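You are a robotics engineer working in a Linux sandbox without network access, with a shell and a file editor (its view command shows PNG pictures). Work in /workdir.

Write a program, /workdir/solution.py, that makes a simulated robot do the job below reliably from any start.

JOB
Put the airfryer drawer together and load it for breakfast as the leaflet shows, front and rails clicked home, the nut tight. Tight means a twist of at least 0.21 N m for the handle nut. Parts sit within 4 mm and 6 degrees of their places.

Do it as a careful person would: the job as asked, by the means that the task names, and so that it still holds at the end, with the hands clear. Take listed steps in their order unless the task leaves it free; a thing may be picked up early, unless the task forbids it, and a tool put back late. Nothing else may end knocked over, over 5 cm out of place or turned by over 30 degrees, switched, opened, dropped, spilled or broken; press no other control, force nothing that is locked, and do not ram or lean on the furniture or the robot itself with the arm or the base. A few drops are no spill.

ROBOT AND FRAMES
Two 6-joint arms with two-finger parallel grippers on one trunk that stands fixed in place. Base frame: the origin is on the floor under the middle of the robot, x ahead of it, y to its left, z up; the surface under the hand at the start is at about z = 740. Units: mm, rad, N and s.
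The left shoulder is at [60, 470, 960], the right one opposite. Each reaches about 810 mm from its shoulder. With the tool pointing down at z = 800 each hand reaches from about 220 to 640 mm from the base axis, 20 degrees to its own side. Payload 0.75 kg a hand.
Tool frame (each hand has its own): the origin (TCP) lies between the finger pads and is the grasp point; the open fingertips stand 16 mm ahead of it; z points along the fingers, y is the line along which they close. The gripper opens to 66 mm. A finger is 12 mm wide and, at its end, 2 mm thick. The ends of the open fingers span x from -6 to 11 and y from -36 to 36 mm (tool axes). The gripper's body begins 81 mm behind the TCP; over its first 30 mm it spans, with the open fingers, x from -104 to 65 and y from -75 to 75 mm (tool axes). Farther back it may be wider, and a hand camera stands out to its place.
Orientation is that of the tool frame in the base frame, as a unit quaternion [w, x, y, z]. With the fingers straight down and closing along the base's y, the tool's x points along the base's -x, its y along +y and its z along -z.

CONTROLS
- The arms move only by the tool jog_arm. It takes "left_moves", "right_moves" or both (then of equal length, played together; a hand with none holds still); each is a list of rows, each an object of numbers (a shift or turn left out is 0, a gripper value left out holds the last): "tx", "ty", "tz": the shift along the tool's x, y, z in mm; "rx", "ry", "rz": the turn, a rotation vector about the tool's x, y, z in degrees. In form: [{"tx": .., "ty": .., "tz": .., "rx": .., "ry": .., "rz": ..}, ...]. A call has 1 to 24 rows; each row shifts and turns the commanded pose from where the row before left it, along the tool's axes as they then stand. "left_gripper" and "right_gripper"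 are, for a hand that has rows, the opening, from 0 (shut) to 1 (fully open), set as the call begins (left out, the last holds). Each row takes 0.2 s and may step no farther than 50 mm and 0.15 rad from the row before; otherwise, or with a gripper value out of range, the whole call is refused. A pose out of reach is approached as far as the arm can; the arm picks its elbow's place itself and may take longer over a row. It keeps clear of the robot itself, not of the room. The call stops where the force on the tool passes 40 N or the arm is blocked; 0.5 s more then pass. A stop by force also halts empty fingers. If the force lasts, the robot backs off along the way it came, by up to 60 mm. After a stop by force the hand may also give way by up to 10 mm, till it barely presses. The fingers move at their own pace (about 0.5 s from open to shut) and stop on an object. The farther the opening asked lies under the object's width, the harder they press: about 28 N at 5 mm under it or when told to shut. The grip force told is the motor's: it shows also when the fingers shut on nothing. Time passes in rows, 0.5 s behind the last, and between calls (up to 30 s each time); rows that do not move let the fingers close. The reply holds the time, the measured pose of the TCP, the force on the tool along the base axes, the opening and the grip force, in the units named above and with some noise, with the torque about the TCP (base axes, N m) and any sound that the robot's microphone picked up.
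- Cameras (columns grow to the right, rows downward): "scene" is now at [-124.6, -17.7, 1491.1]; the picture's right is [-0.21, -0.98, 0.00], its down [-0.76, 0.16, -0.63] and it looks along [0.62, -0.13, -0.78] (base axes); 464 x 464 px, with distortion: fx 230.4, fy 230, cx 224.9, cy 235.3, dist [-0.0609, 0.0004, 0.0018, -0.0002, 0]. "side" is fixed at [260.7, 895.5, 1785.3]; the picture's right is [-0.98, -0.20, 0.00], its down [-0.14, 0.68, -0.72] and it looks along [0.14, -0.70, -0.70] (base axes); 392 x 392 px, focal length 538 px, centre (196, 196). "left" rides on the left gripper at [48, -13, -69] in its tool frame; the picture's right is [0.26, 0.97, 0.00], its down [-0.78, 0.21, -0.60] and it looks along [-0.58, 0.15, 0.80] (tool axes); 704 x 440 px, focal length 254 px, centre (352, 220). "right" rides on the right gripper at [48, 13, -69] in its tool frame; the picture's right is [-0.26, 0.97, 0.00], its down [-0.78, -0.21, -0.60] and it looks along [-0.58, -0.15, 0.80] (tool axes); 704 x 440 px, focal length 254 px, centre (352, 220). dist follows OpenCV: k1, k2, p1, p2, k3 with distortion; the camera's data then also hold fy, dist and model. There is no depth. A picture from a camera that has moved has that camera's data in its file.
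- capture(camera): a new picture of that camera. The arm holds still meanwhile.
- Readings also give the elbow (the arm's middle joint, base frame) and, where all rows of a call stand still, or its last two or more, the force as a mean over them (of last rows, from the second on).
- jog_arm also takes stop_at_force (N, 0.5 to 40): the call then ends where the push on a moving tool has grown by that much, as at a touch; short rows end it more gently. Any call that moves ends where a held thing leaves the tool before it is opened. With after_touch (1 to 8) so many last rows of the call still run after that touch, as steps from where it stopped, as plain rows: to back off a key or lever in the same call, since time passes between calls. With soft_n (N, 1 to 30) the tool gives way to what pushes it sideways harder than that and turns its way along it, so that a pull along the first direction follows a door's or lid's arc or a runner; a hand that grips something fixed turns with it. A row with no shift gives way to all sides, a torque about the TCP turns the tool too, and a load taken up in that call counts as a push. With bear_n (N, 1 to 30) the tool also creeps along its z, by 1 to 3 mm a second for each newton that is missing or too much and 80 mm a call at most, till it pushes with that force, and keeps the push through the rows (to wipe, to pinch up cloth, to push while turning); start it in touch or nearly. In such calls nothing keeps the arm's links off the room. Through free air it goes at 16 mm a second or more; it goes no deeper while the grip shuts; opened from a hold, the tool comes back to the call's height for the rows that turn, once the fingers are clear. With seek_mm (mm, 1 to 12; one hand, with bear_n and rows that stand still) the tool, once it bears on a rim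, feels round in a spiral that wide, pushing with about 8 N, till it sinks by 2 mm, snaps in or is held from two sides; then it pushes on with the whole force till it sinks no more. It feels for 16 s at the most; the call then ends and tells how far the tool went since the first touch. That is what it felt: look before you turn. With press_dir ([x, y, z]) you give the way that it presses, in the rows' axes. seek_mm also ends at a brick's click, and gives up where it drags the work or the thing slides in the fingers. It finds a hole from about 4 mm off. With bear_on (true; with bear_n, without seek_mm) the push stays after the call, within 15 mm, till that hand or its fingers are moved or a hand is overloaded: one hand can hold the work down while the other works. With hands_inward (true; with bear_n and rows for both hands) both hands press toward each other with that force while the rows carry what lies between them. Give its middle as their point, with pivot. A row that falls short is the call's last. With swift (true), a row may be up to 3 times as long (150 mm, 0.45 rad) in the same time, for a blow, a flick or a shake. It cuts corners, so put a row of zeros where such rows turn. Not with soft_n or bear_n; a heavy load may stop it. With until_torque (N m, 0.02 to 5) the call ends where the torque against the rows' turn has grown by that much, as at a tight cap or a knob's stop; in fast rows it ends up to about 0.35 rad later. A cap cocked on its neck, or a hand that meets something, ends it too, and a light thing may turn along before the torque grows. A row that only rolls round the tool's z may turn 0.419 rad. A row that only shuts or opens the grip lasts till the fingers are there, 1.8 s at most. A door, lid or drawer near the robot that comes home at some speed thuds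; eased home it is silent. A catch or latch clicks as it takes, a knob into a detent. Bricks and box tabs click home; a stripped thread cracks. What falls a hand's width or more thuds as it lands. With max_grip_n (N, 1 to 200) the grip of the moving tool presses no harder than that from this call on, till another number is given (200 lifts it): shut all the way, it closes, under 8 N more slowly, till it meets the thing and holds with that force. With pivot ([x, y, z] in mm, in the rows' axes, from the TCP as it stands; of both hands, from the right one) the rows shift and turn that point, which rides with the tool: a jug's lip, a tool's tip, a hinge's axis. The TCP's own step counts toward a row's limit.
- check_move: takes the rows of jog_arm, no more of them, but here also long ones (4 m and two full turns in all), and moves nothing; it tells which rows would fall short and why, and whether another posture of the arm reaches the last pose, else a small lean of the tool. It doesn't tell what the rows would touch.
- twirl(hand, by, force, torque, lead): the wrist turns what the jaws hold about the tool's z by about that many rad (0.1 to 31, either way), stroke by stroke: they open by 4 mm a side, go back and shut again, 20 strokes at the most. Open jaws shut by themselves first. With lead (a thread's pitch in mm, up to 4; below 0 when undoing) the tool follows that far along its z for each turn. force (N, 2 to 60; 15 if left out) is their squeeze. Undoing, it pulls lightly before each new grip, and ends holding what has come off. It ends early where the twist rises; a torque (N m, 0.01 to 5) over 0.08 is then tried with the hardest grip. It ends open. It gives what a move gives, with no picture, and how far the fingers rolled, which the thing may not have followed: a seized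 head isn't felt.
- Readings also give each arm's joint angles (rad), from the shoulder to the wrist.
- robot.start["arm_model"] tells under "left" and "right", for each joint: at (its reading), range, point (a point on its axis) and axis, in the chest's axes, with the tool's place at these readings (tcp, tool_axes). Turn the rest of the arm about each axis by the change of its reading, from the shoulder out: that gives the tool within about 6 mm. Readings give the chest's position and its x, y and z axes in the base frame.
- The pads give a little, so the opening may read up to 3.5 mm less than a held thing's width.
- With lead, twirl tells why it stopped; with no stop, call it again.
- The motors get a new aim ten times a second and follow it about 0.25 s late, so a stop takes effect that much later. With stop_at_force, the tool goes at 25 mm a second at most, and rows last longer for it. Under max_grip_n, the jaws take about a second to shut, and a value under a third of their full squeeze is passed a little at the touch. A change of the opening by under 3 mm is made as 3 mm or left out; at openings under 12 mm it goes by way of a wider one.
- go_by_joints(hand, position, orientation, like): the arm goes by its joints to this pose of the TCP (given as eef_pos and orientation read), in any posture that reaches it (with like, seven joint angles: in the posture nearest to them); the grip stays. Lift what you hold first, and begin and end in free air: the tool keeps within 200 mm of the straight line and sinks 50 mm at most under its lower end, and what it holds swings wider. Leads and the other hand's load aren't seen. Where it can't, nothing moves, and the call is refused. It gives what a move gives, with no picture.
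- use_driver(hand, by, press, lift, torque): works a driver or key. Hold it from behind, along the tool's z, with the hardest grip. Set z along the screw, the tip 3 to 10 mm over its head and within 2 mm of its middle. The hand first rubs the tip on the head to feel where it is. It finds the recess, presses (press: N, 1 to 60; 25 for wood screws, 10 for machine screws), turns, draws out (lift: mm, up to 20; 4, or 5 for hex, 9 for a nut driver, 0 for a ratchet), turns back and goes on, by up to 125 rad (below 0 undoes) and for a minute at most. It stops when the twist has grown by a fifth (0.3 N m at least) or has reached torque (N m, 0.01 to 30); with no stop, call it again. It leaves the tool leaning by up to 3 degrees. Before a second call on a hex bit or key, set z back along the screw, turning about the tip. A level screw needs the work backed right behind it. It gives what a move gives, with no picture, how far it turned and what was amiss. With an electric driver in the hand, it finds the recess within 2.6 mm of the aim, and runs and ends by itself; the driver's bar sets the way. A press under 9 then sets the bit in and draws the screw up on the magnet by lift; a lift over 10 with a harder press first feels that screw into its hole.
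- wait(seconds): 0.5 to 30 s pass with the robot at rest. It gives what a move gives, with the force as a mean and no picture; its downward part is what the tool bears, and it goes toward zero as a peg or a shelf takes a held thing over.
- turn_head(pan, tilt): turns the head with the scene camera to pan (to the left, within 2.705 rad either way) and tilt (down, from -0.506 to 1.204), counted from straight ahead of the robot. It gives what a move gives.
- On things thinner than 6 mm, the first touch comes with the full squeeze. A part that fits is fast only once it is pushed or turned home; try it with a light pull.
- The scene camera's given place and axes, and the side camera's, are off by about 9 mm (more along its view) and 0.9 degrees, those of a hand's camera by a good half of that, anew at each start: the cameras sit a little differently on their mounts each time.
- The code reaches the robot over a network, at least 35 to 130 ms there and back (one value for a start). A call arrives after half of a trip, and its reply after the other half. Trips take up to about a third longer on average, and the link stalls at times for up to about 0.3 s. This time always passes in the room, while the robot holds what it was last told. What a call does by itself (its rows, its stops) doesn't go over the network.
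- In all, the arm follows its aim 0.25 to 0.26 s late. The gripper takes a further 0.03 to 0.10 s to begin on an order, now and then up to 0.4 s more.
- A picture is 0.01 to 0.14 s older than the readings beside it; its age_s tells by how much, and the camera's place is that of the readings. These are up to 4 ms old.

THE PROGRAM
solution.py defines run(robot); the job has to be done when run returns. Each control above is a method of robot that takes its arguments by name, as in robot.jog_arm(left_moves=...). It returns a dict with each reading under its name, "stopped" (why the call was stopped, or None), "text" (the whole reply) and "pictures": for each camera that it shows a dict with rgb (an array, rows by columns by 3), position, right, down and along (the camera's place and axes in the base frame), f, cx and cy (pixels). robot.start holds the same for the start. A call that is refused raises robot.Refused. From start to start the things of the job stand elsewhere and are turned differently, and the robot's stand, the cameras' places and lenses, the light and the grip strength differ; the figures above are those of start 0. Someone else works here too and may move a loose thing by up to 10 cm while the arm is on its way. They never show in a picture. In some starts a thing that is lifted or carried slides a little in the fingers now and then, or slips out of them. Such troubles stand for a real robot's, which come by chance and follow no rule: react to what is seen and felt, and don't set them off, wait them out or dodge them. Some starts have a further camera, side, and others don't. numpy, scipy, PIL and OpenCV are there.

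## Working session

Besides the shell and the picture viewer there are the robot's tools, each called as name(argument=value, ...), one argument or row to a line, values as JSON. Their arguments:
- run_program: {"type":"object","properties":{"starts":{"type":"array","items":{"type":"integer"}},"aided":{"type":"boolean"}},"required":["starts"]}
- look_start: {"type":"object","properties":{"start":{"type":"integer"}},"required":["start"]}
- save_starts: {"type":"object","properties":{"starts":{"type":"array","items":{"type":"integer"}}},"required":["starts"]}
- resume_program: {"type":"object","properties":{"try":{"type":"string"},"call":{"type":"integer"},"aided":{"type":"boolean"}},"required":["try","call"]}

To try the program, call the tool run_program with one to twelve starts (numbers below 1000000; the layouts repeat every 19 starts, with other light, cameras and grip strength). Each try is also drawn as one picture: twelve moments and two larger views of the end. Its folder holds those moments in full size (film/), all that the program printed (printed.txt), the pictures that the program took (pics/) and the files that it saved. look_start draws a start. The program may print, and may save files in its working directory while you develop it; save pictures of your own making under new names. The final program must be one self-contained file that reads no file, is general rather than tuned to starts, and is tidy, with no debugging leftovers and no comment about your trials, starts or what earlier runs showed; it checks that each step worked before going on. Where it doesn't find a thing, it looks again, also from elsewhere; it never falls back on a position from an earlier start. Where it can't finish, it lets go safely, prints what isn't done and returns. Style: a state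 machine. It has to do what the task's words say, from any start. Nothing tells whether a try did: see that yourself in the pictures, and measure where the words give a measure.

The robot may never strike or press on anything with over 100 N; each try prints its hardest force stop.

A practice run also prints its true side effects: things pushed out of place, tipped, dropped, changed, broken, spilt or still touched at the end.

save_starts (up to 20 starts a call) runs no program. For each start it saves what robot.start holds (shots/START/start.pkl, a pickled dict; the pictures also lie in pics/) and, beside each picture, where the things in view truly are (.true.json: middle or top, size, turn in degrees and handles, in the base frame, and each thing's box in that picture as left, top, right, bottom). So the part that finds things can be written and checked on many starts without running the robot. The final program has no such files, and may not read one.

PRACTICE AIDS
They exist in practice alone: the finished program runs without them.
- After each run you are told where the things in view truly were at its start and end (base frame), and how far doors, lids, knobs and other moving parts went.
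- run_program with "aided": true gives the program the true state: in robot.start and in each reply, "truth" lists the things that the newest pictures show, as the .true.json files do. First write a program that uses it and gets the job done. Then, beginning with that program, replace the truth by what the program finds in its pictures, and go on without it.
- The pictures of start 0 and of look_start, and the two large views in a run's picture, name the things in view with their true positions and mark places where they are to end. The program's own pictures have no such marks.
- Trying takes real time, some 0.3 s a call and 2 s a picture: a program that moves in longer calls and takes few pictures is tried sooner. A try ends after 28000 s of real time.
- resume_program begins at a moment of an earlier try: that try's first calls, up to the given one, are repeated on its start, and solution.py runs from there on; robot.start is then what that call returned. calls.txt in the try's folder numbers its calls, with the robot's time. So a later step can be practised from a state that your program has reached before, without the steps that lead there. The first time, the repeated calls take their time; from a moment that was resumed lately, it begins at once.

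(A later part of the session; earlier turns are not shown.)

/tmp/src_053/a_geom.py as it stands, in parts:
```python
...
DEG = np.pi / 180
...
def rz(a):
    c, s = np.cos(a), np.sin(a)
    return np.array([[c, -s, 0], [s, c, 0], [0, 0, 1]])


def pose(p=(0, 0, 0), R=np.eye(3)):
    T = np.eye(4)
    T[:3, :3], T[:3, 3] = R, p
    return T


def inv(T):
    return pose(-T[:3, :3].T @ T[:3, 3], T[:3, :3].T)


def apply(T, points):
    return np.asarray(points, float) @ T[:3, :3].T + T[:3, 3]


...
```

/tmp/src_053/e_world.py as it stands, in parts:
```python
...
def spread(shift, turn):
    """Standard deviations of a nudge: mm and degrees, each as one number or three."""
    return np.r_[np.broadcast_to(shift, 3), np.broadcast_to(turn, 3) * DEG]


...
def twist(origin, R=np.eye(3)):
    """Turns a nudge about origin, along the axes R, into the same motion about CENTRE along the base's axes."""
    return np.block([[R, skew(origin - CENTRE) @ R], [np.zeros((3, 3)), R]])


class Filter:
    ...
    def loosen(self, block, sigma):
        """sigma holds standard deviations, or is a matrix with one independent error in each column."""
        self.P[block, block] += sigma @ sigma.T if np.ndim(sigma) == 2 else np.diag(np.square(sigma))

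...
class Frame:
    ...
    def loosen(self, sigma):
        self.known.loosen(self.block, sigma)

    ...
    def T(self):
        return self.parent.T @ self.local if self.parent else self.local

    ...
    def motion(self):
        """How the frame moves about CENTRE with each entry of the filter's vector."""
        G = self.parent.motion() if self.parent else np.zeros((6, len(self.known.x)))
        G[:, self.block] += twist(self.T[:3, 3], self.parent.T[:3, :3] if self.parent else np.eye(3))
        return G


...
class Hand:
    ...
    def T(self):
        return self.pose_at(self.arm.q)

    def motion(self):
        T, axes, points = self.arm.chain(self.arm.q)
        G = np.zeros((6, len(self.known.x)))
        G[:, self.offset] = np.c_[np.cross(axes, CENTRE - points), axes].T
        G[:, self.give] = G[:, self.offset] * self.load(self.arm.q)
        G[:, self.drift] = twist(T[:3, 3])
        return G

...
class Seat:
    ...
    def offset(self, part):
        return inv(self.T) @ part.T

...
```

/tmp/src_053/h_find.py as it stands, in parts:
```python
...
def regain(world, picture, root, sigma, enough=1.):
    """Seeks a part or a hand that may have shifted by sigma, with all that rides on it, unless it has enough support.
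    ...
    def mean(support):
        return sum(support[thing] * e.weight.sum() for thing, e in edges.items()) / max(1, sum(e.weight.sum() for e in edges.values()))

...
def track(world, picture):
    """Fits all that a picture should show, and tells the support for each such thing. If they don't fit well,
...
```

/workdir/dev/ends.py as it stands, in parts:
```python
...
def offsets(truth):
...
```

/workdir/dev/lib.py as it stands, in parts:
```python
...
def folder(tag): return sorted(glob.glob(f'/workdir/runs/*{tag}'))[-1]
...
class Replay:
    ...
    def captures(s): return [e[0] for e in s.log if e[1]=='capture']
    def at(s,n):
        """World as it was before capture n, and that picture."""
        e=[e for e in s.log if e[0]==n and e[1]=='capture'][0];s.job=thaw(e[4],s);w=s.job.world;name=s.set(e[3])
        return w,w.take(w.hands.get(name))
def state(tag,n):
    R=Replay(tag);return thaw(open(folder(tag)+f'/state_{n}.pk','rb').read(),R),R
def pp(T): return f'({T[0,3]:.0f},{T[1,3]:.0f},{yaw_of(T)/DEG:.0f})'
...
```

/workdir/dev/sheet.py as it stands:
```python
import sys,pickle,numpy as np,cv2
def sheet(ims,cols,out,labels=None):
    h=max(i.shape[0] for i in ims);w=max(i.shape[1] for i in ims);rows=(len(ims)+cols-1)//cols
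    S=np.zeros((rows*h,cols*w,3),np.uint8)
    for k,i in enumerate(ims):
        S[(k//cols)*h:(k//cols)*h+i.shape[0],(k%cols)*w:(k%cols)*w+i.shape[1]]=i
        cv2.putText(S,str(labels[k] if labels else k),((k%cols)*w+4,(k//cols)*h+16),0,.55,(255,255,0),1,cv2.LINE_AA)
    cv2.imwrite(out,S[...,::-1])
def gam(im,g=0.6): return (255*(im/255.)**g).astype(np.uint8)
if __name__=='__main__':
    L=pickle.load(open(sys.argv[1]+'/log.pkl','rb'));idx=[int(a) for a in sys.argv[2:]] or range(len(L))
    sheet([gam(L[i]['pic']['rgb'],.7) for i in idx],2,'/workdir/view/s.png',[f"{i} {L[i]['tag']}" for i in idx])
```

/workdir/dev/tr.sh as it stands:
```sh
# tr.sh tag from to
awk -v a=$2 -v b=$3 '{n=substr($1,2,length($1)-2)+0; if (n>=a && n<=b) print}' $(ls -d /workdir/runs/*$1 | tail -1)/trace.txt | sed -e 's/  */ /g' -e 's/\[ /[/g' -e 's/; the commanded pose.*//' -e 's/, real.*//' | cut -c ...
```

```bash
cd /workdir/dev; export OMP_NUM_THREADS=1 OPENBLAS_NUM_THREADS=1 PYTHONPATH=.:$PYTHONPATH; cat show.py | head -30; python3 show.py 054_start424 825 829 831 850; sed -n '/^def track/,/^def /p' ../src/h_find.py;  sed -n '/^def regain/,/^def /p' ../src/h_find.py
```

```text
"""show.py tag n n ... : pictures with the state after tracking them (-b: before, -r raw, -z=part: zoom on the part)"""
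from lib import *
a=[x for x in sys.argv[2:] if not x.startswith('-')];R=Replay(sys.argv[1]);C=R.captures();ims=[];lab=[]
Z=[x[3:] for x in sys.argv if x.startswith('-z=')]
if not a: print(C);sys.exit()
for n in map(int,a):
    n=max(c for c in C if c<=n);w,p=R.at(n)
    if '-b' not in sys.argv: seen=track(w,p);print(n,' '.join(f'{t.name}:{v.share:.2f}/{v.amount:.0f}' for t,v in seen.items()))
    things=[] if '-r' in sys.argv else None
    if Z:
        t=R.job.plan.part if Z[0]=='plan' else getattr(w,Z[0]);X=apply(inv(p.camera.T),t.middle);z=np.clip(130/(t.shape.radius*254/X[2]),1,4)
        ims.append(overlay(w,p,z,p.project(X),(470,340),g=.6,things=things))
    else: ims.append(overlay(w,p,1.,g=.6,things=things))
    lab.append(n)
sheet(ims,3 if Z else 2,'/workdir/view/s.png',lab)
825 board:0.80/23 pan:0.52/82 front:0.79/16 plate:0.76/50 teal mould:0.66/46 teal mould:0.75/9 orange mould:0.77/15 orange mould:0.70/54
829 board:0.78/21 pan:0.46/53 front:0.68/41 plate:0.79/105 nut:0.65/11 teal mould:0.73/26 teal mould:0.67/49 orange mould:0.80/30 orange mould:0.67/39 handle:0.63/24
831 pan:0.62/30 front:0.71/8 plate:0.74/115 teal mould:0.76/18 teal mould:0.70/72 orange mould:0.79/20 orange mould:0.63/47
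850 board:0.85/14 pan:0.66/55 front:0.80/28 plate:0.79/110 nut:0.80/11 teal mould:0.74/19 teal mould:0.74/58 orange mould:0.79/32 orange mould:0.72/43 handle:0.77/17
def track(world, picture):
    """Fits all that a picture should show, and tells the support for each such thing. If they don't fit well,
    it tries what comes of doubting the camera's place."""
    known, results = world.known, []
    before = known.x.copy(), known.P.copy()
    for doubted in (False, True):
        if doubted:
            known.x, known.P = before
            picture.camera.parent.loosen(spread(7., 1.5))
        seen = register(world, picture)
        loose = [sighting for thing, sighting in seen.items() if not thing.carried]
        evidence, amount = sum(each.evidence for each in loose), sum(each.amount for each in loose)
        results.append((evidence - doubted * (4 + .03 * amount), known.x, known.P, seen))
        if evidence >= .27 * amount or picture.camera.parent is None:
            break
    _, known.x, known.P, seen = max(results, key=lambda result: result[0])
    if picture.camera.parent and world.board in seen and seen[world.board].share > FAIR:
        world.allow_for_shove(picture.camera.parent)
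    return seen


def register(world, picture):
def regain(world, picture, root, sigma, enough=1.):
    """Seeks a part or a hand that may have shifted by sigma, with all that rides on it, unless it has enough support.
    Keeps the new fit if that is the better one, and tells the support."""
    def in_view():
        edges = {thing: world.in_view(picture, thing) for thing in world.things if thing is root or thing.rides_on(root)}
        return {thing: e for thing, e in edges.items() if e.weight.sum() > 6}

    def mean(support):
        return sum(support[thing] * e.weight.sum() for thing, e in edges.items()) / max(1, sum(e.weight.sum() for e in edges.values()))

    known, edges = world.known, in_view()
    before, old = (known.x.copy(), known.P.copy()), mean({thing: support_of(picture, thing, e) for thing, e in edges.items()})
    if not edges or old > enough:
        return old
    root.loosen(sigma)
    acquire(world, picture, edges)
    edges = in_view()
    new = mean(fit(known, picture, edges, doubt=1.5)) if edges else 0.
    if new < old + .06:
        known.x, known.P = before
    return max(old, new)


def support_of(picture, frame, edges):
```

View /workdir/view/s.png

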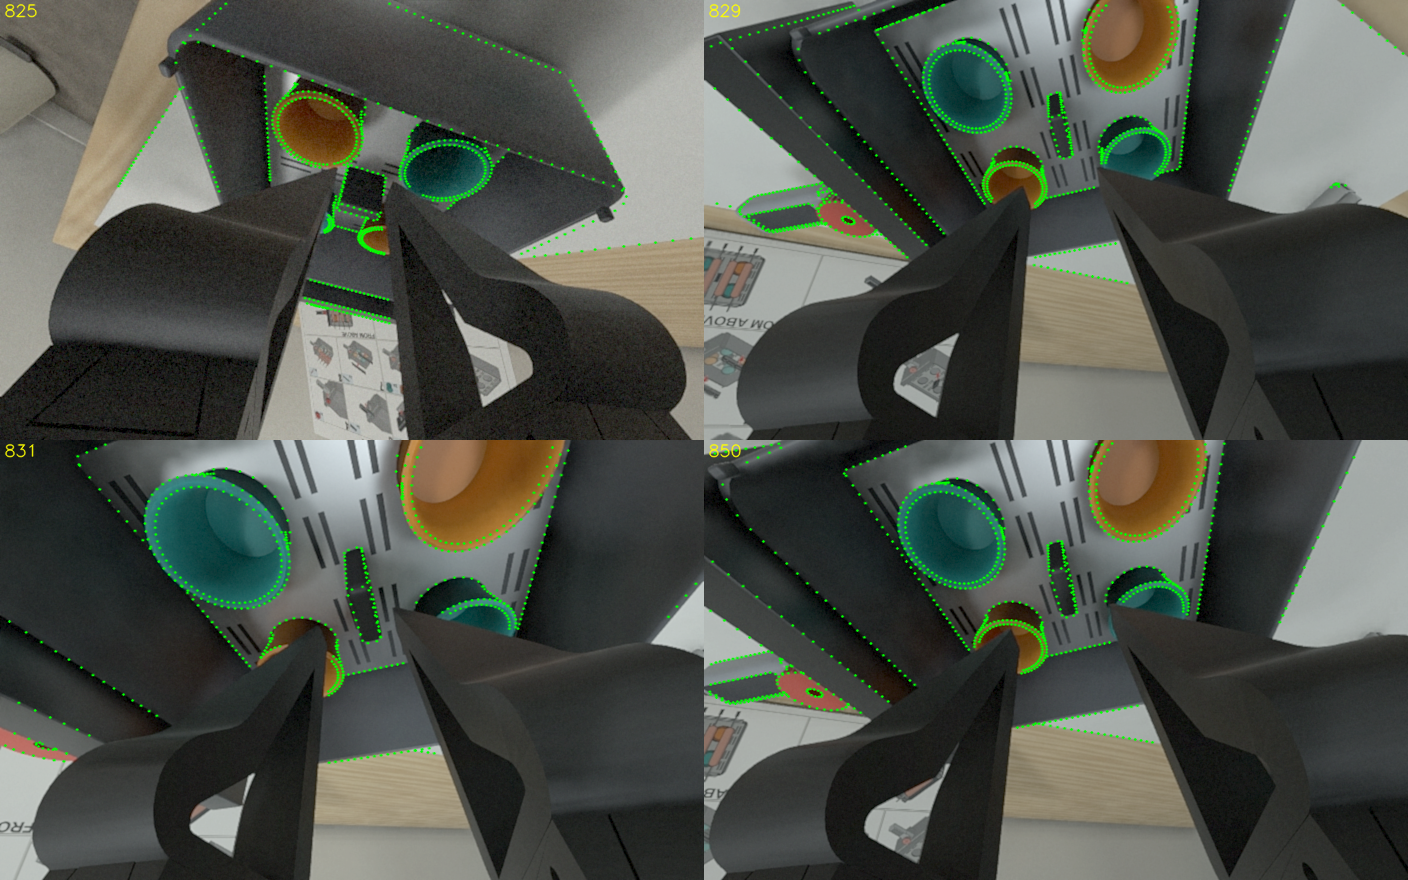

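```bash
cd /workdir/dev; export OMP_NUM_THREADS=1 OPENBLAS_NUM_THREADS=1 PYTHONPATH=.:$PYTHONPATH; sed -n '1,187p' ../src/e_world.py; sed -n '/^def register/,/^def /p' ../src/h_find.py; sed -n '30,56p' ../src/g_world.py
```

```text
# ---------------------------------------------------------------- what is known: one Kalman filter over arms, cameras and parts

CENTRE = np.array([450., 0., 800.])


def spread(shift, turn):
    """Standard deviations of a nudge: mm and degrees, each as one number or three."""
    return np.r_[np.broadcast_to(shift, 3), np.broadcast_to(turn, 3) * DEG]


def hinged(sigma, lever):
    """The errors of a pose whose origin lies at lever from the point about which it may have turned."""
    return np.block([[np.eye(3), -skew(lever)], [np.zeros((3, 3)), np.eye(3)]]) * sigma


def twist(origin, R=np.eye(3)):
    """Turns a nudge about origin, along the axes R, into the same motion about CENTRE along the base's axes."""
    return np.block([[R, skew(origin - CENTRE) @ R], [np.zeros((3, 3)), R]])


class Filter:
    """The errors of all frames as one vector, and its covariance."""

    def __init__(self):
        self.x, self.P = np.zeros(0), np.zeros((0, 0))

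    def claim(self, sigma):
        n = len(self.x)
        self.x, self.P = np.pad(self.x, (0, len(sigma))), np.pad(self.P, (0, len(sigma)))
        block = slice(n, len(self.x))
        self.reset(block, sigma)
        return block

    def reset(self, block, sigma):
        self.x[block] = self.P[block] = self.P[:, block] = 0
        self.loosen(block, sigma)

    def loosen(self, block, sigma):
        """sigma holds standard deviations, or is a matrix with one independent error in each column."""
        self.P[block, block] += sigma @ sigma.T if np.ndim(sigma) == 2 else np.diag(np.square(sigma))

    def fade(self, block, keep, sigma):
        self.x[block] *= keep
        self.P[block] *= keep
        self.P[:, block] *= keep
        self.loosen(block, sigma * np.sqrt(1 - keep ** 2))


class Frame:
    """A pose that is fixed, within some error, in its parent's frame or else in the room."""

    def __init__(self, known, T, sigma, parent=None):
        self.known, self.block = known, known.claim(sigma)
        self.nominal, self.parent = T, parent

    def put(self, T, sigma, parent=None):
        self.nominal, self.parent = T, parent
        self.known.reset(self.block, sigma)

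    def loosen(self, sigma):
        self.known.loosen(self.block, sigma)

    @property
    def local(self):
        return nudge(self.nominal, self.known.x[self.block])

    @property
    def T(self):
        return self.parent.T @ self.local if self.parent else self.local

    def rides_on(self, other):
        return self.parent is other or (isinstance(self.parent, Frame) and self.parent.rides_on(other))

    @property
    def carried(self):
        return isinstance(self.parent, Hand) or (self.parent is not None and self.parent.carried)

    def motion(self):
        """How the frame moves about CENTRE with each entry of the filter's vector."""
        G = self.parent.motion() if self.parent else np.zeros((6, len(self.known.x)))
        G[:, self.block] += twist(self.T[:3, 3], self.parent.T[:3, :3] if self.parent else np.eye(3))
        return G


class Camera(Frame):
    white = np.full(3, 150.)


class Hand:
    """Where an arm's tool truly is: its joints have offsets and give under their load, and a rest changes as it moves."""

    DRIFT = spread(2.2, .45)

    def __init__(self, known, arm):
        self.known, self.arm, self.last, self.parent = known, arm, arm.q, None
        self.held, self.grasp, self.sightings, self.shunned = None, None, 0, []
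        self.offset = known.claim(np.array([1.2, 1.5, 1.5, 2.2, 2.2, 2.8]) * DEG)
        self.give = known.claim(np.array([.02, .5, .4, .3, .4, .2]) * DEG)
        self.drift = known.claim(self.DRIFT)
        right, down = [-.256 * arm.sign, .9667, 0], [-.7757, -.2054 * arm.sign, -.5967]
        self.mount = pose((47.8, 12.6 * arm.sign, -69.3), square_up(np.c_[right, down, np.cross(right, down)]))
        self.camera = Camera(known, self.mount, spread(5., .4), self)

    def see(self, C):
        """Takes the arm's present place from its camera's, whose offset from the tool's reading it learns meanwhile."""
        if self.arm.fresh:
            self.sightings += 1
            self.mount = blend(self.mount, inv(self.arm.forward(self.arm.q)) @ C, 1 / min(self.sightings, 30))
        self.arm.q, self.arm.fresh = self.arm.solve(C @ inv(self.mount)), False

    def load(self, q):
        """Each joint's load by the arm's weight, about 1 at the most."""
        T, axes, points = self.arm.chain(q)
        weight = apply(T, (-5, 0, -100))
        return np.sum(np.cross(weight - points, -UP) * axes, 1) / [500, 500, 400, 100, 100, 10]

    def error(self, q):
        return self.known.x[self.offset] + self.known.x[self.give] * self.load(q)

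    def pose_at(self, q):
        return nudge(self.arm.forward(q + self.error(q)), self.known.x[self.drift])

    def joints_for(self, T, near=None):
        """The readings at which the tool is truly at T."""
        q = self.arm.solve(nudge(T, -self.known.x[self.drift]), near)
        return q - self.error(q)

    @property
    def T(self):
        return self.pose_at(self.arm.q)

    def motion(self):
        T, axes, points = self.arm.chain(self.arm.q)
        G = np.zeros((6, len(self.known.x)))
        G[:, self.offset] = np.c_[np.cross(axes, CENTRE - points), axes].T
        G[:, self.give] = G[:, self.offset] * self.load(self.arm.q)
        G[:, self.drift] = twist(T[:3, 3])
        return G

    def loosen(self, sigma):
        self.known.loosen(self.drift, sigma)

    def catch_up(self, unsure=0.):
        """Forgets some of the changing error, by how far the joints have gone and by what else has happened."""
        gone = np.linalg.norm((self.arm.q - self.last) * [1, 1, 1, 1, 1, .5])
        self.known.fade(self.drift, np.exp(-gone ** 2 / 2 - gone / 12 - unsure - .003), self.DRIFT)
        self.last = self.arm.q

    def misgivings(self, T):
        """How much each of many poses is like those at which the hand has met trouble."""
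        return sum(np.exp(-np.sum(np.square((T - bad)[..., :3, :] / [.7, .7, .7, 70]), (-1, -2))) for bad in self.shunned)

    def bodies(self, T=None, width=None):
        """The shapes of the hand and their poses."""
        T, width = self.T if T is None else T, self.arm.width if width is None else width
        return hand_bodies(T, width) + [(FOREARM_SHAPE, self.arm.forearm(T))]


class Thing(Frame):
    """A part, or the board."""

    def __init__(self, known, kind, colour):
        super().__init__(known, np.eye(4), np.zeros(6))
        self.kind, self.colour, self.shape, self.found = KINDS[kind], colour, KINDS[kind].shape, False
        self.name, self.best, self.votes = f'{colour} {kind}' if kind == 'mould' else kind, None, 0.
        self.seat, self.came_from = None, None
        self.seated = self.fast = self.doubted = False
        self.detours = self.misses = self.searches = self.shifts = self.stuck = 0

    @property
    def middle(self):
        return apply(self.T, self.kind.middle)

    def put(self, T, sigma, parent=None):
        super().put(T, sigma, parent)
        self.found = True

    def turn_like(self, T):
        """Of the poses in which it looks the same, takes the one nearest to T."""
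        step, axis, period = inv(self.T) @ T, self.kind.axis, self.kind.period
        if axis is None:
            turn = rz(period * round(yaw_of(step) / period))
        else:
            turn = rot(axis * (rotvec(step[:3, :3]) @ axis))
        self.nominal = self.nominal @ pose(R=turn)


def register(world, picture):
    def in_view():
        edges = {thing: world.in_view(picture, thing) for thing in world.things}
        return {thing: e for thing, e in edges.items() if e.weight.sum() > 6}

    known, edges = world.known, in_view()
    loose = {thing: e for thing, e in edges.items() if not thing.carried}
    if not loose or min(Trace(picture, thing, e).doubt(known.P) for thing, e in loose.items()) < 3.5:
        return settle_on(known, picture, edges, None)
    before = known.x.copy(), known.P.copy()
    acquire(world, picture, loose)
    start, edges = known.x, in_view()
    known.x, known.P = before
    return settle_on(known, picture, edges, 2., start)


def settle_on(known, picture, edges, doubt, start=None):
    @property
    def things(self):
        return [thing for thing in [self.board] + self.parts if thing.found]

    def other(self, hand):
        return self.hands['left' if hand.arm.side == 'right' else 'right']

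    def share_out(self):
        """Of two loose parts that are alike, the one more to the left gets the seat that is more to the left."""
        for a, b in (self.moulds[:2], self.moulds[2:], self.rails):
            crossed = (a.middle[1] - b.middle[1]) * (a.seat.T[1, 3] - b.seat.T[1, 3]) < 0
            if crossed and all(part.found and part.parent is None and not part.misses for part in (a, b)):
                i, j = self.leaflet.index(a), self.leaflet.index(b)
                self.leaflet[i], self.leaflet[j], a.seat, b.seat = b, a, b.seat, a.seat

    def allow_for_shove(self, hand):
        """If a hand seems far off its readings, it is the board that has been shifted, with all that lies on it."""
        drift = self.known.x[hand.drift][:2]
        if np.linalg.norm(drift) > 15:
            for thing in self.things:
                if thing.parent is None:
                    thing.nominal = pose((*-drift, 0)) @ thing.nominal
                    thing.loosen(spread((3., 3., 0), (0, 0, 1.)))
            drift[:] = 0

    # room
```

```bash
cd /workdir/dev; export OMP_NUM_THREADS=1 OPENBLAS_NUM_THREADS=1 PYTHONPATH=.:$PYTHONPATH
cat > tmp.py <<'E'
from lib import *
np.set_printoptions(precision=1)
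tag=sys.argv[1];R=Replay(tag)
def rel_sigma(w,a,b):
    G=np.linalg.inv(twist(a.T[:3,3],b.T[:3,:3]))@(a.motion()-b.motion());return np.sqrt(np.diag(G@w.known.P@G.T))*[1,1,1,57,57,57]
for n in R.captures():
    if int(sys.argv[2])<=n<=int(sys.argv[3]):
        w,p=R.at(n);b=w.plate.seat.offset(w.plate);s0=rel_sigma(w,w.plate,w.pan);P0=w.pan.T
        seen=track(w,p);a=w.plate.seat.offset(w.plate)
        tr=[e[3]['truth'] for e in R.log if e[0]==n][0];pan=[t for t in tr if t['name']=='fryer pan'];pl=[t for t in tr if t['name']=='crisper plate']
        c=''
        if pan and pl:
            P=pose(np.array(pan[0]['centre'])-[0,0,41],rz(pan[0]['yaw']*DEG))@pose((-11.5,0,0));c=apply(inv(P),pl[0]['centre'])[:2]
        print(n,R.job.state.__name__[:8],'l' if p.camera is w.hands['left'].camera else 'r',b[:2,3],'->',a[:2,3],'true',c,'sig',s0[[0,1,5]],'pan moved',(inv(P0)@w.pan.T)[:3,3],' '.join(f'{t.name[:3]}:{v.share:.2f}/{v.amount:.0f}' for t,v in seen.items() if t in(w.pan,w.plate,w.front)))
E
cp tmp.py prel.py; python3 prel.py 054_start424 745 860 | cut -c1-170
```

```text
745 check l [1.4 2.3] -> [0.6 0.5] true [1.5 0. ] sig [1.4 0.5 0.5] pan moved [0.6 0.6 0. ] pan:0.76/37 fro:0.81/19 pla:0.75/100
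750 fetch r [0.6 0.4] -> [0.7 0.4] true [1.5 0. ] sig [0.4 0.1 0.1] pan moved [-0.7  0.9  0. ] pan:0.81/12 fro:0.75/17
752 fetch r [0.7 0.4] -> [0.7 0.4] true [1.5 0. ] sig [0.4 0.1 0.1] pan moved [-0.  0. -0.] 
758 fetch r [0.7 0.4] -> [0.6 0.4] true [1.5 0. ] sig [0.4 0.1 0.1] pan moved [ 0.  0. -0.] fro:0.77/7
761 fit_in r [0.6 0.4] -> [1.  0.4] true [1.5 0. ] sig [0.4 0.1 0.1] pan moved [ 0.1 -0.4 -0. ] pan:0.77/31 fro:0.77/26 pla:0.82/77
765 insert r [1.  0.4] -> [1.1 0.3] true [1.5 0. ] sig [0.1 0.1 0.1] pan moved [ 0. -0.  0.] pan:0.53/44 fro:0.64/12 pla:0.85/61
769 insert r [1.1 0.3] -> [1.1 0.3] true [1.5 0. ] sig [0.1 0.1 0.1] pan moved [-0.  -0.2 -0. ] pan:0.51/44 fro:0.67/14 pla:0.84/70
772 insert r [1.1 0.3] -> [1.1 0.3] true [1.5 0. ] sig [0.1 0.1 0.1] pan moved [-0.  -0.1 -0. ] pan:0.54/43 fro:0.67/14 pla:0.84/69
781 insert r [1.1 0.3] -> [1.2 0.4] true [1.5 0. ] sig [2. 2. 1.] pan moved [-0.1 -0.2  0. ] pan:0.53/39 pla:0.84/60
784 check r [1.2 0.4] -> [1.1 0.5] true [0.7 0.6] sig [0.1 0.5 0.1] pan moved [ 0.7  0.2 -0. ] pan:0.66/67 fro:0.79/28 pla:0.85/80
789 fetch l [1.  0.5] -> [1.  0.5] true [0.7 0.6] sig [0.1 0.1 0.1] pan moved [-0. -0.  0.] 
791 fetch l [1.  0.5] -> [1.  0.5] true [0.7 0.6] sig [0.1 0.1 0.1] pan moved [0. 0. 0.] 
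796 fetch l [1.  0.5] -> [1.  0.5] true [0.7 0.6] sig [0.1 0.1 0.1] pan moved [ 0. -0.  0.] 
799 fit_in l [1.  0.5] -> [1.1 0.4] true [0.7 0.6] sig [0.1 0.1 0.1] pan moved [0. 0. 0.] pan:0.61/58 pla:0.78/35
801 insert l [1.1 0.4] -> [1.1 0.4] true [0.7 0.6] sig [0.1 0.1 0.1] pan moved [-0.  0.  0.] pan:0.57/45 pla:0.76/24
806 insert l [1.1 0.4] -> [1. 0.] true [0.7 0.6] sig [2. 2. 1.] pan moved [ 0.9  0.8 -0. ] pan:0.51/39 pla:0.79/11
810 insert l [1. 0.] -> [ 0.7 -0.3] true [0.7 0.6] sig [0.6 0.5 0.7] pan moved [-0.1 -0.3 -0. ] pan:0.55/42 pla:0.83/23
813 insert l [ 0.7 -0.3] -> [ 0.7 -0.2] true [0.7 0.6] sig [0.3 0.3 0.3] pan moved [-0.1 -0.1 -0. ] pan:0.55/45 pla:0.81/20
822 insert l [ 0.7 -0.2] -> [ 0.8 -0.2] true [1.5 0. ] sig [2. 2. 1.] pan moved [-0.1  2.5 -0. ] pan:0.63/34
825 check l [ 0.8 -0.2] -> [ 0.2 -2.2] true [2.1 0.8] sig [2. 2. 1.] pan moved [ 0.5 -0.5  0. ] pan:0.52/82 fro:0.79/16 pla:0.76/50
829 fetch r [ 0.3 -2.2] -> [ 0.5 -2. ] true [2.1 0.8] sig [0.2 0.1 0.2] pan moved [ 0.2  0.1 -0. ] pan:0.46/53 fro:0.68/41 pla:0.79/105
831 fetch r [ 0.5 -2. ] -> [ 0.4 -1.9] true [2.1 0.8] sig [0.1 0.1 0.1] pan moved [-0.1  0.1 -0. ] pan:0.62/30 fro:0.71/8 pla:0.74/115
840 fetch r [ 0.2 -1.9] -> [-0.1 -1.4] true [2.1 0.8] sig [2.3 3.6 1.5] pan moved [ 0.  -0.1  0. ] pan:0.81/12 pla:0.73/98
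844 set_righ r [ 0.4 -0.4] -> [0.3 0.1] true [2.7 1.6] sig [1.4 1.5 0.4] pan moved [ 0. -0.  0.] pan:0.82/13 pla:0.67/98
847 set_righ r [ 0.6 -0.6] -> [ 0.5 -0.3] true [2.7 1.6] sig [2.6 3.2 1.3] pan moved [ 0.2 -0.1  0. ] pan:0.81/12 pla:0.71/98
850 check r [ 0.5 -0.3] -> [2.6 0.4] true [2.7 1.6] sig [1.5 1.5 2. ] pan moved [-2.  -1.7 -0. ] pan:0.66/55 fro:0.80/28 pla:0.79/110
854 fetch l [2.6 0.6] -> [2.6 0.6] true [2.7 1.6] sig [0.1 0.1 0.1] pan moved [0. 0. 0.] 
856 fetch l [2.6 0.6] -> [2.6 0.6] true [2.7 1.6] sig [0.1 0.1 0.1] pan moved [ 0. -0.  0.] 
```

```bash
cd /workdir/dev; export OMP_NUM_THREADS=1 OPENBLAS_NUM_THREADS=1 PYTHONPATH=.:$PYTHONPATH
cat > gauge0.py <<'E'
from ends import *
import pickle
rng=np.random.default_rng(0);rows=[]
for run in sys.argv[1:]:
  for d in sorted(glob.glob(f'/workdir/runs/{run}*/log.pk')):
    tag=d.split('/')[-2];R=Replay(tag);L=R.log;tr=L[-1][3].get('truth')
    if not tr or L[-1][0]<900: continue
    ins=[int(l.split(']')[0][1:]) for l in open(folder(tag)+'/trace.txt') if '== inspect' in l]
    if not ins: continue
    n=min(c for c in R.captures() if c>ins[0])
    O=offsets(tr);g=lambda n:[o for o in O if o[0]==n]
    if len(g('mould'))<4 or not g('plate'): continue
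    tm=np.mean([o[1][:2] for o in g('mould')+g('plate')],0);out=[]
    for mode in range(4):
        w,p=R.at(n)
        if mode>=2:
            a=rng.uniform(0,7);s=3*np.array([np.cos(a),np.sin(a),0]);w.plate.nominal=pose(s)@w.plate.nominal
            if mode==3: w.pan.nominal=w.pan.nominal@pose(-s)
        if mode:
            w.pan.loosen(spread((3.,3.,0),(0,0,1.5)));w.plate.loosen(spread((3.,3.,0),(0,0,1.5)))
            for m in w.moulds: m.loosen(spread((.5,.5,0),0))
        track(w,p);regain(w,p,w.pan,spread((6.,6.,1.),(.2,.2,2.)),.7);seen=track(w,p)
        own=lambda p:(inv(p.seat.goal)@p.T)[:2,3]
        out.append(np.mean([own(m) for m in w.moulds+[w.plate]],0)-tm)
    rows.append(np.ravel(out))
    if np.abs(out).max()>1.2: print(tag[:3],tag[-3:],tm,*out,f'pan {seen[w.pan].share:.2f}')
A=np.array(rows);np.set_printoptions(precision=2);print(len(A),'mean',A.mean(0));print('std',A.std(0))
E
time python3 gauge0.py 050 052 053 054 2>&1 | tr -s ' ' | cut -c1-120
```

```text
050 401 [2.8 0.8] [-1.3 0.4] [-0.1 0.6] [-0.1 0.6] [-0.1 0.6] pan 0.81
050 402 [ 1. -0.3] [-1.1 0.3] [-0.3 0.4] [2.4 0.6] [2.4 0.6] pan 0.77
050 403 [ 1.3 -0.5] [-0. -0.] [0.9 0.5] [3. 0.4] [3.2 0.5] pan 0.73
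050 405 [0.2 0.8] [ 0.5 -0. ] [1. 0.2] [1. 0.2] [1.2 0.1] pan 0.78
050 408 [-0.8 -0. ] [-0.2 0.4] [0.1 0.4] [1.3 0.3] [2.4 0.3] pan 0.81
050 409 [0.6 0.4] [0.6 0.1] [0.9 0.4] [1.3 0.4] [1.3 0.4] pan 0.78
050 410 [-1.4 0.9] [ 0.3 -0.2] [ 0.5 -0.2] [ 1.4 -0.2] [-3.9 -0.2] pan 0.79
052 413 [2. 0.] [-0.1 0. ] [0.8 0.2] [1.3 0.2] [1.3 0.2] pan 0.78
052 417 [-2.1 2.3] [ 1.2 -0.7] [ 1.2 -0.3] [ 1.3 -0.3] [ 1.3 -0.4] pan 0.83
052 420 [ 0.6 -0.1] [0.8 0.1] [1.4 0.3] [2. 0.2] [0.8 0.3] pan 0.82
053 423 [-1.6 0.9] [ 0.1 -0.8] [ 0.2 -0.7] [-0.5 -0.7] [ 4.7 -0.8] pan 0.81
053 427 [0.1 1.6] [ 0.4 -0.4] [ 0.5 -0.1] [ 0.6 -0.1] [4.7 0. ] pan 0.74
053 428 [ 1.5 -0.4] [-0. -0.] [0.4 0.2] [1.5 0.2] [0.4 0.2] pan 0.81
053 429 [-0.5 0.5] [-0.2 -0.1] [0.1 0.1] [ 1.3 -0.1] [ 1.3 -0.1] pan 0.83
053 431 [1.5 1.8] [ 0.4 -0.3] [1.2 0.1] [1.2 0.1] [1.8 0.1] pan 0.77
053 432 [1.7 1.1] [-0.9 -0.6] [ 0.6 -0.1] [-0. -0.1] [ 1.5 -0.1] pan 0.83
053 434 [-1.4 -0.5] [-0.2 -0.4] [ 0.2 -0.5] [ 0.2 -0.6] [ 2.5 -0.5] pan 0.72
054 439 [4.2 1.4] [-1.8 -0.1] [-0.3 0.3] [-0.1 0.2] [-0.1 0.3] pan 0.79
054 442 [-0.1 1.4] [0.2 0.1] [0.2 0. ] [-0.2 0. ] [1.9 0. ] pan 0.82
054 451 [0.7 0.7] [ 0.3 -0.2] [0.9 0.1] [1.9 0.2] [0.5 0.1] pan 0.67
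054 453 [-1.1 -0.5] [-0.4 0.3] [-0.2 0.1] [0.2 0.1] [-1.7 0. ] pan 0.71
41 mean [-0.03 -0.16 0.4 0.04 0.64 0.04 0.8 0.03]
std [0.55 0.36 0.47 0.36 0.82 0.36 1.47 0.36]
real	2m50.259s
user	2m44.276s
sys	0m4.058s
```

```bash
cd /workdir/dev; sh tr.sh 054_start429 935 1141 210 | grep -v "look . .*pan:.*grip.*w[23]\.[0-9]$" | cut -c1-190 | head -90
```

```text
[939] look r board:0.85/38 spit:0.79/27 spit:0.81/42 rail:0.75/125 
[941] look r board:0.84/32 spit:0.76/33 rail:0.63/162 
[948] closed 9.9 [0.2 0. -0.5] rot[0. -0. 0.]
[950] look r spit:0.78/31 rail:0.63/97 grip [-0.3 0.1 -0.3] rot[-1.1 8.2 2.3] w9.9
[950] == fit_in rail (1676 s
[953] look r board:0.81/33 plate:0.81/51 mould:0.70/40 rail:0.79/97 seat [0.7 -13.5 40.2] rot[-3.1 -2.1 -1.6] grip [-0.3 0.4 -0.1] rot[1.7 6.2 1.2] w9.9
[953] vagueness 5.32
[956] look l pan:0.82/64 plate:0.82/47 mould:0.67/28 rail:0.81/66 seat [2.9 -12.1 40.3] rot[-2.5 -7.7 -2.7]
[957] look r board:0.81/33 plate:0.81/50 mould:0.70/40 rail:0.79/99 seat [2.6 -12.9 40.2] rot[-2.5 -7.6 -2.7] grip [-0.1 0.4 -0.8] rot[1.1 0.7 0. ] w9.9
[957] == insert (1692 s
[961] look l pan:0.80/63 plate:0.81/47 mould:0.66/28 rail:0.81/61 seat [-0.8 0.1 22.1] rot[0. -0.1 0.1]
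[962] look r board:0.80/32 plate:0.77/69 mould:0.69/29 mould:0.72/27 rail:0.77/99 seat [-0.9 -1. 22.1] rot[-0.2 0.1 -0. ] grip [-0.1 0.4 -0.7] rot[1.3 0.7 -0. ] w9.9
[964] look l pan:0.80/64 plate:0.82/47 mould:0.66/28 rail:0.82/61 seat [-0.5 0.2 22.4] rot[-0. -0.2 -0. ]
[965] look r board:0.81/32 plate:0.78/69 mould:0.71/29 mould:0.73/27 rail:0.77/99 seat [-0.6 -0.7 22.5] rot[-0.2 -0.2 -0. ] grip [-0.1 0.4 -0.7] rot[1.5 0.4 -0. ] w9.9
[973] sink 19:-1.1,-0.6,2.8 16:-1.0,-0.4,-0.2 13:-0.8,0.3,-1.3 10:-0.5,0.5,-0.4 7:-0.4,0.7,-0.1 4:0.6,1.0,-0.2 1:0.5,0.5,2.7 -2:-0.3,0.1,3.8
[974] look r board:0.81/27 plate:0.81/72 mould:0.67/33 rail:0.78/99 seat [0.3 -0.4 2.6] rot[-0.2 -0.1 0.1] grip [-0.3 0.3 -0.1] rot[1.7 0.1 0.2] w9.9
[975] look l pan:0.79/49 plate:0.83/47 mould:0.69/28 rail:0.81/59 seat [0.2 -0.3 2.5] rot[-0.1 -0.7 0.1]
[975] == push_home (1709 s
[981] sink 3:0.4,0.6,-0.4 3:2.0,0.2,0.4 3:4.0,-0.0,0.3 3:6.1,0.2,0.3 1:4.9,0.1,1.3 -1:3.7,0.0,3.4
[982] look r board:0.80/27 plate:0.81/71 mould:0.67/34 rail:0.76/99 seat [-0.2 -0.3 3.1] rot[0.1 -0.7 -0. ] grip [-0.1 0.2 0.3] rot[1.7 -0.8 -0. ] w9.9
[983] look l pan:0.79/49 plate:0.81/47 mould:0.70/28 rail:0.83/59 seat [-0.4 -0.4 2.7] rot[-0.1 -0.5 0.1]
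[985] go_by_joints: None snap
[986] look r board:0.81/27 plate:0.81/72 mould:0.68/34 rail:0.79/99 seat [0.3 0. 1.1] rot[-0.3 0.1 -0.1] grip [-0.4 0.3 0.7] rot[2. -0.1 -0.1] w9.9
[987] look l pan:0.79/49 plate:0.82/47 mould:0.69/28 rail:0.82/57 seat [0.1 0. 0.6] rot[-0.3 0.1 -0.1]
[987] == release (1720 s
[989] == check (1725 s
[990] look l pan:0.76/49 plate:0.82/47 mould:0.64/28 rail:0.83/67 
[991] look r board:0.82/51 plate:0.83/71 mould:0.71/26 mould:0.71/26 rail:0.78/133 
[991] sits rail [-0. 0.1 0.2] rot[-0.3 0.1 -0.1]
[991] !! decide: there is no way to put the rail in
[991] == recover (1725 s
[991] == arrange (1725 s
[991] == drag (1725 s
[997] look r board:0.79/26 pan:0.80/27 plate:0.79/68 mould:0.66/45 mould:0.78/26 mould:0.69/36 rail:0.78/121 
[999] look r pan:0.50/37 front:0.74/35 plate:0.76/68 mould:0.61/55 mould:0.68/44 rail:0.75/161 
[1008] !! drag: the fingers did not get the pan
[1008] == recover (1762 s
[1009] == search pan (1764 s
[1015] look l board:0.84/48 pan:0.83/52 front:0.81/32 plate:0.86/64 mould:0.65/25 mould:0.64/25 rail:0.83/76 
[1015] == arrange (1782 s
[1015] == drag (1782 s
[1021] look r board:0.84/36 pan:0.66/42 plate:0.74/71 mould:0.67/42 mould:0.72/34 rail:0.81/77 
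[1023] look r board:0.84/28 pan:0.66/38 plate:0.75/57 mould:0.67/55 mould:0.78/27 rail:0.77/85 
[1031] closed 2.8 [1.9 -0. -0.4] rot[-0. 0.4 -0. ]
[1035] look r pan:0.34/23 plate:0.36/40 mould:0.65/57 rail:0.35/62 grip [1.3 0.8 0.1] rot[2.7 0.1 9.9] w4.8
[1037] look r pan:0.51/23 plate:0.29/53 mould:0.27/65 rail:0.30/50 grip [2.3 -0.1 -0.2] rot[4. 0.7 15.7] w7.6
[1039] look r pan:0.25/20 plate:0.31/62 mould:0.31/75 rail:0.35/48 grip [1.1 0.3 0.1] rot[4. 0.4 19.5] w12.4
[1041] == search pan (1828 s
[1044] look r board:0.80/49 pan:0.80/50 front:0.81/26 plate:0.85/61 rail:0.82/75 
[1044] == arrange (1836 s
[1044] == drag (1836 s
[1048] look r board:0.85/30 pan:0.83/32 plate:0.79/69 mould:0.65/25 mould:0.77/33 mould:0.65/39 
[1050] look r board:0.85/26 pan:0.86/29 plate:0.77/76 mould:0.61/33 mould:0.76/33 mould:0.70/25 
[1057] closed 2.8 [0. 0. 0.7] rot[0. 0. -0.]
[1061] look r pan:0.51/14 plate:0.40/72 mould:0.55/40 mould:0.41/26 grip [-0.2 -0.7 -0.3] rot[1.4 -1.1 6.9] w4.4
[1063] look r pan:0.26/16 plate:0.31/64 mould:0.28/37 mould:0.27/30 grip [0.4 0.2 0.3] rot[2.3 -0.2 8.3] w6.9
[1065] look r pan:0.23/19 plate:0.28/58 mould:0.24/33 mould:0.27/37 grip [-0.2 0.3 0.6] rot[3.7 0.2 17.8] w12.0
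[1067] jog_arm: stopped in row 5 (right hand): the held thing left the tool
[1067] == search pan (1873 s
[1070] look r board:0.82/58 pan:0.81/49 plate:0.86/59 spit:0.79/25 spit:0.82/26 rail:0.78/74 
[1070] == arrange (1878 s
[1070] == drag (1878 s
[1074] look r pan:0.81/26 plate:0.80/62 mould:0.67/33 mould:0.78/31 mould:0.72/34 mould:0.62/37 rail:0.83/80 
[1076] look r pan:0.64/34 front:0.66/31 plate:0.78/64 mould:0.62/48 mould:0.78/26 mould:0.70/34 rail:0.76/148 
[1083] !! drag: the fingers did not get the pan
[1083] == recover (1903 s
[1084] == search pan (1906 s
[1087] look r pan:0.82/53 front:0.80/32 plate:0.85/64 mould:0.67/25 mould:0.58/25 mould:0.62/25 mould:0.56/25 rail:0.81/72 
[1087] == arrange (1912 s
[1087] == drag (1912 s
[1091] look r board:0.85/26 pan:0.81/32 plate:0.83/75 mould:0.69/33 mould:0.67/38 
[1093] look r pan:0.86/31 plate:0.79/74 mould:0.62/35 mould:0.73/28 
[1099] closed 2.8 [-0.8 -0. 1.2] rot[-0. -0.2 -0. ]
[1103] look r pan:0.76/13 plate:0.75/68 mould:0.60/42 mould:0.38/25 grip [-0.5 -0.1 0.3] rot[0.9 -0.6 8.4] w4.4
[1105] look r pan:0.29/15 plate:0.29/71 mould:0.26/38 mould:0.22/25 grip [-0.5 -0.1 0.3] rot[0.9 -0.6 8.4] w6.9
[1107] look r pan:0.77/17 plate:0.75/62 mould:0.58/34 mould:0.76/35 grip [-0.9 0. 0.4] rot[1.3 -0.4 23.8] w8.7
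[1109] look r pan:0.79/18 plate:0.82/57 mould:0.59/32 mould:0.70/42 grip [-1.1 0.1 0.2] rot[1.3 -0. 24.3] w9.0
[1111] look r pan:0.80/17 plate:0.82/56 mould:0.59/31 mould:0.69/42 grip [-1. 0.1 0.3] rot[1.2 -0.3 24.9] w9.2
[1113] look r pan:0.80/18 plate:0.81/56 mould:0.59/32 mould:0.66/44 grip [-1.1 0. 0.3] rot[1. -0.4 24.6] w9.2
[1115] look r pan:0.78/18 plate:0.82/56 mould:0.55/32 mould:0.67/44 grip [-1.1 0.1 0.1] rot[0.9 -0.3 24.7] w9.2
[1117] look r pan:0.79/18 plate:0.82/56 mould:0.61/31 mould:0.67/43 grip [-1.1 -0. 0.3] rot[0.9 -0.3 24.3] w9.2
[1119] look r pan:0.73/17 plate:0.82/56 mould:0.63/31 mould:0.66/43 grip [-1. -0.1 0.4] rot[0.9 -0.4 24.4] w9.2
[1121] look r pan:0.76/18 plate:0.83/56 mould:0.62/32 mould:0.65/44 grip [-1. -0.2 0.4] rot[0.3 -0.4 23.8] w9.0
[1123] look r pan:0.73/18 plate:0.82/57 mould:0.59/32 mould:0.69/43 grip [-1.4 -0.3 0.4] rot[-0.3 0. 18.9] w7.6
[1125] look r pan:0.69/17 plate:0.82/60 mould:0.61/33 mould:0.74/36 grip [-1.4 -0.3 0.4] rot[-0.4 -0.2 19. ] w7.4
[1127] look r pan:0.73/17 plate:0.80/60 mould:0.60/33 mould:0.75/37 grip [-1.6 -0.4 0.5] rot[-0.6 -0.2 16.9] w6.9
[1129] look r pan:0.72/17 plate:0.82/60 mould:0.61/34 mould:0.78/35 grip [-1.6 -0.5 0.4] rot[-1. -0.1 15.8] w6.4
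[1131] look r pan:0.70/15 plate:0.81/63 mould:0.61/34 mould:0.77/34 grip [-1.5 -0.4 0.4] rot[-0.9 -0.2 16.1] w6.4
[1133] look r pan:0.75/16 plate:0.80/62 mould:0.60/34 mould:0.77/34 grip [-1.6 -0.4 0.5] rot[-0.4 -0.4 16.6] w6.4
[1135] look r pan:0.77/16 plate:0.81/60 mould:0.61/33 mould:0.77/35 grip [-1.5 -0.4 0.4] rot[-0.3 -0.3 16.6] w6.4
```

```bash
cd /workdir/dev; export OMP_NUM_THREADS=1 OPENBLAS_NUM_THREADS=1 PYTHONPATH=.:$PYTHONPATH; sh tr.sh 054_start429 0 935 210 | grep -E "== (fetch|drag|set_down|search|survey)|!!" | cut -c1-120 | head -30
cat > tmp.py <<'E'
from lib import *
R=Replay('054_start429');last=None
for e in R.log:
    if e[1]=='capture' and 'truth' in e[3]:
        for t in e[3]['truth']:
            if t['name']=='notched rail':
                k=(tuple(t['centre']),t['yaw'],t['tilt'])
                if k[0][2]<765 and k not in (last or []): print(e[0],k);last=(last or [])+[k]
job,R=state('054_start429',991);w=job.world
print([pp(r.T) for r in w.rails],[r.T[2,:].round(2) for r in w.rails],pp(w.pan.T),pp(w.board.T))
E
python3 tmp.py
```

```text
[13] == survey (22 s
[33] == fetch rail cost 0.8 right lean 10 at [0. 0. 11.] to [625.9 -390.4] (92 s
[45] == set_down rail (118 s
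[54] == drag (135 s
[82] == search pan (178 s
[85] == drag (184 s
[127] == search pan (245 s
[132] == search rail (259 s
[134] == search rail (263 s
[140] == search rail (280 s
[140] == survey (280 s
[159] == fetch front cost 1.5 right lean 0 at [0. 0. 78.] final (334 s
[206] == fetch handle cost 0.2 right lean 0 at [32. 0. 9.] final (404 s
[252] == fetch nut cost 0.1 right lean 0 at [0. 0. 10.] final (476 s
[292] == search rail (542 s
[672] == fetch plate cost 0.6 left lean 20 at [0. 0. 39.] final (1238 s
[743] == fetch teal mould cost 0.6 left lean 21 at [-0. -21.1 33. ] final (1336 s
[787] == fetch teal mould cost 0.1 left lean 6 at [5.5 20.4 33. ] final (1404 s
[825] == fetch orange mould cost 0.5 left lean 12 at [10.6 -18.3 33. ] final (1459 s
[861] !! check: the orange mould does not sit in its place
[862] == fetch orange mould cost 0.1 right lean 12 at [-21.1 0. 33. ] final (1520 s
[894] == fetch orange mould cost 0.2 left lean 12 at [21.1 0. 33. ] final (1573 s
[933] == fetch rail cost 0.3 right lean 0 at [0. 0. 11.] final (1641 s
6 ((433.0, 11.0, 753.0), 97.0, 90)
6 ((363.0, 0.0, 761.0), -90.0, 0)
54 ((636.0, -385.0, 761.0), -91.0, 0)
103 ((430.0, 11.0, 753.0), 99.0, 90)
105 ((407.0, 10.0, 753.0), 104.0, 90)
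107 ((405.0, 10.0, 753.0), 105.0, 90)
109 ((372.0, -20.0, 753.0), 123.0, 90)
113 ((371.0, -20.0, 753.0), 124.0, 90)
115 ((357.0, -32.0, 753.0), 136.0, 90)
117 ((352.0, -36.0, 753.0), 140.0, 90)
119 ((349.0, -42.0, 753.0), 145.0, 90)
121 ((341.0, -77.0, 753.0), 166.0, 90)
123 ((342.0, -78.0, 753.0), 166.0, 90)
125 ((341.0, -82.0, 753.0), 169.0, 90)
221 ((341.0, -82.0, 753.0), 170.0, 90)
321 ((342.0, -83.0, 753.0), 170.0, 90)
361 ((342.0, -86.0, 753.0), 171.0, 90)
547 ((637.0, -385.0, 761.0), -91.0, 0)
1035 ((341.0, -87.0, 753.0), 167.0, 90)
1037 ((340.0, -89.0, 753.0), 161.0, 90)
1039 ((339.0, -90.0, 753.0), 155.0, 90)
1044 ((317.0, -107.0, 752.0), 129.0, 83)
1103 ((312.0, -110.0, 752.0), 124.0, 83)
1105 ((303.0, -112.0, 750.0), 119.0, 82)
1107 ((294.0, -113.0, 749.0), 112.0, 82)
1109 ((286.0, -112.0, 745.0), 109.0, 90)
1113 ((284.0, -112.0, 745.0), 110.0, 90)
1115 ((279.0, -111.0, 745.0), 116.0, 90)
['(392,-67,164)', '(1034,-51,10)'] [array([  0.  ,  -0.  ,   1.  , 813.89]), array([ -0.  ,  -0.  ,   1.  , 740.32])] (413,8,164) (484,-22,-90)
```

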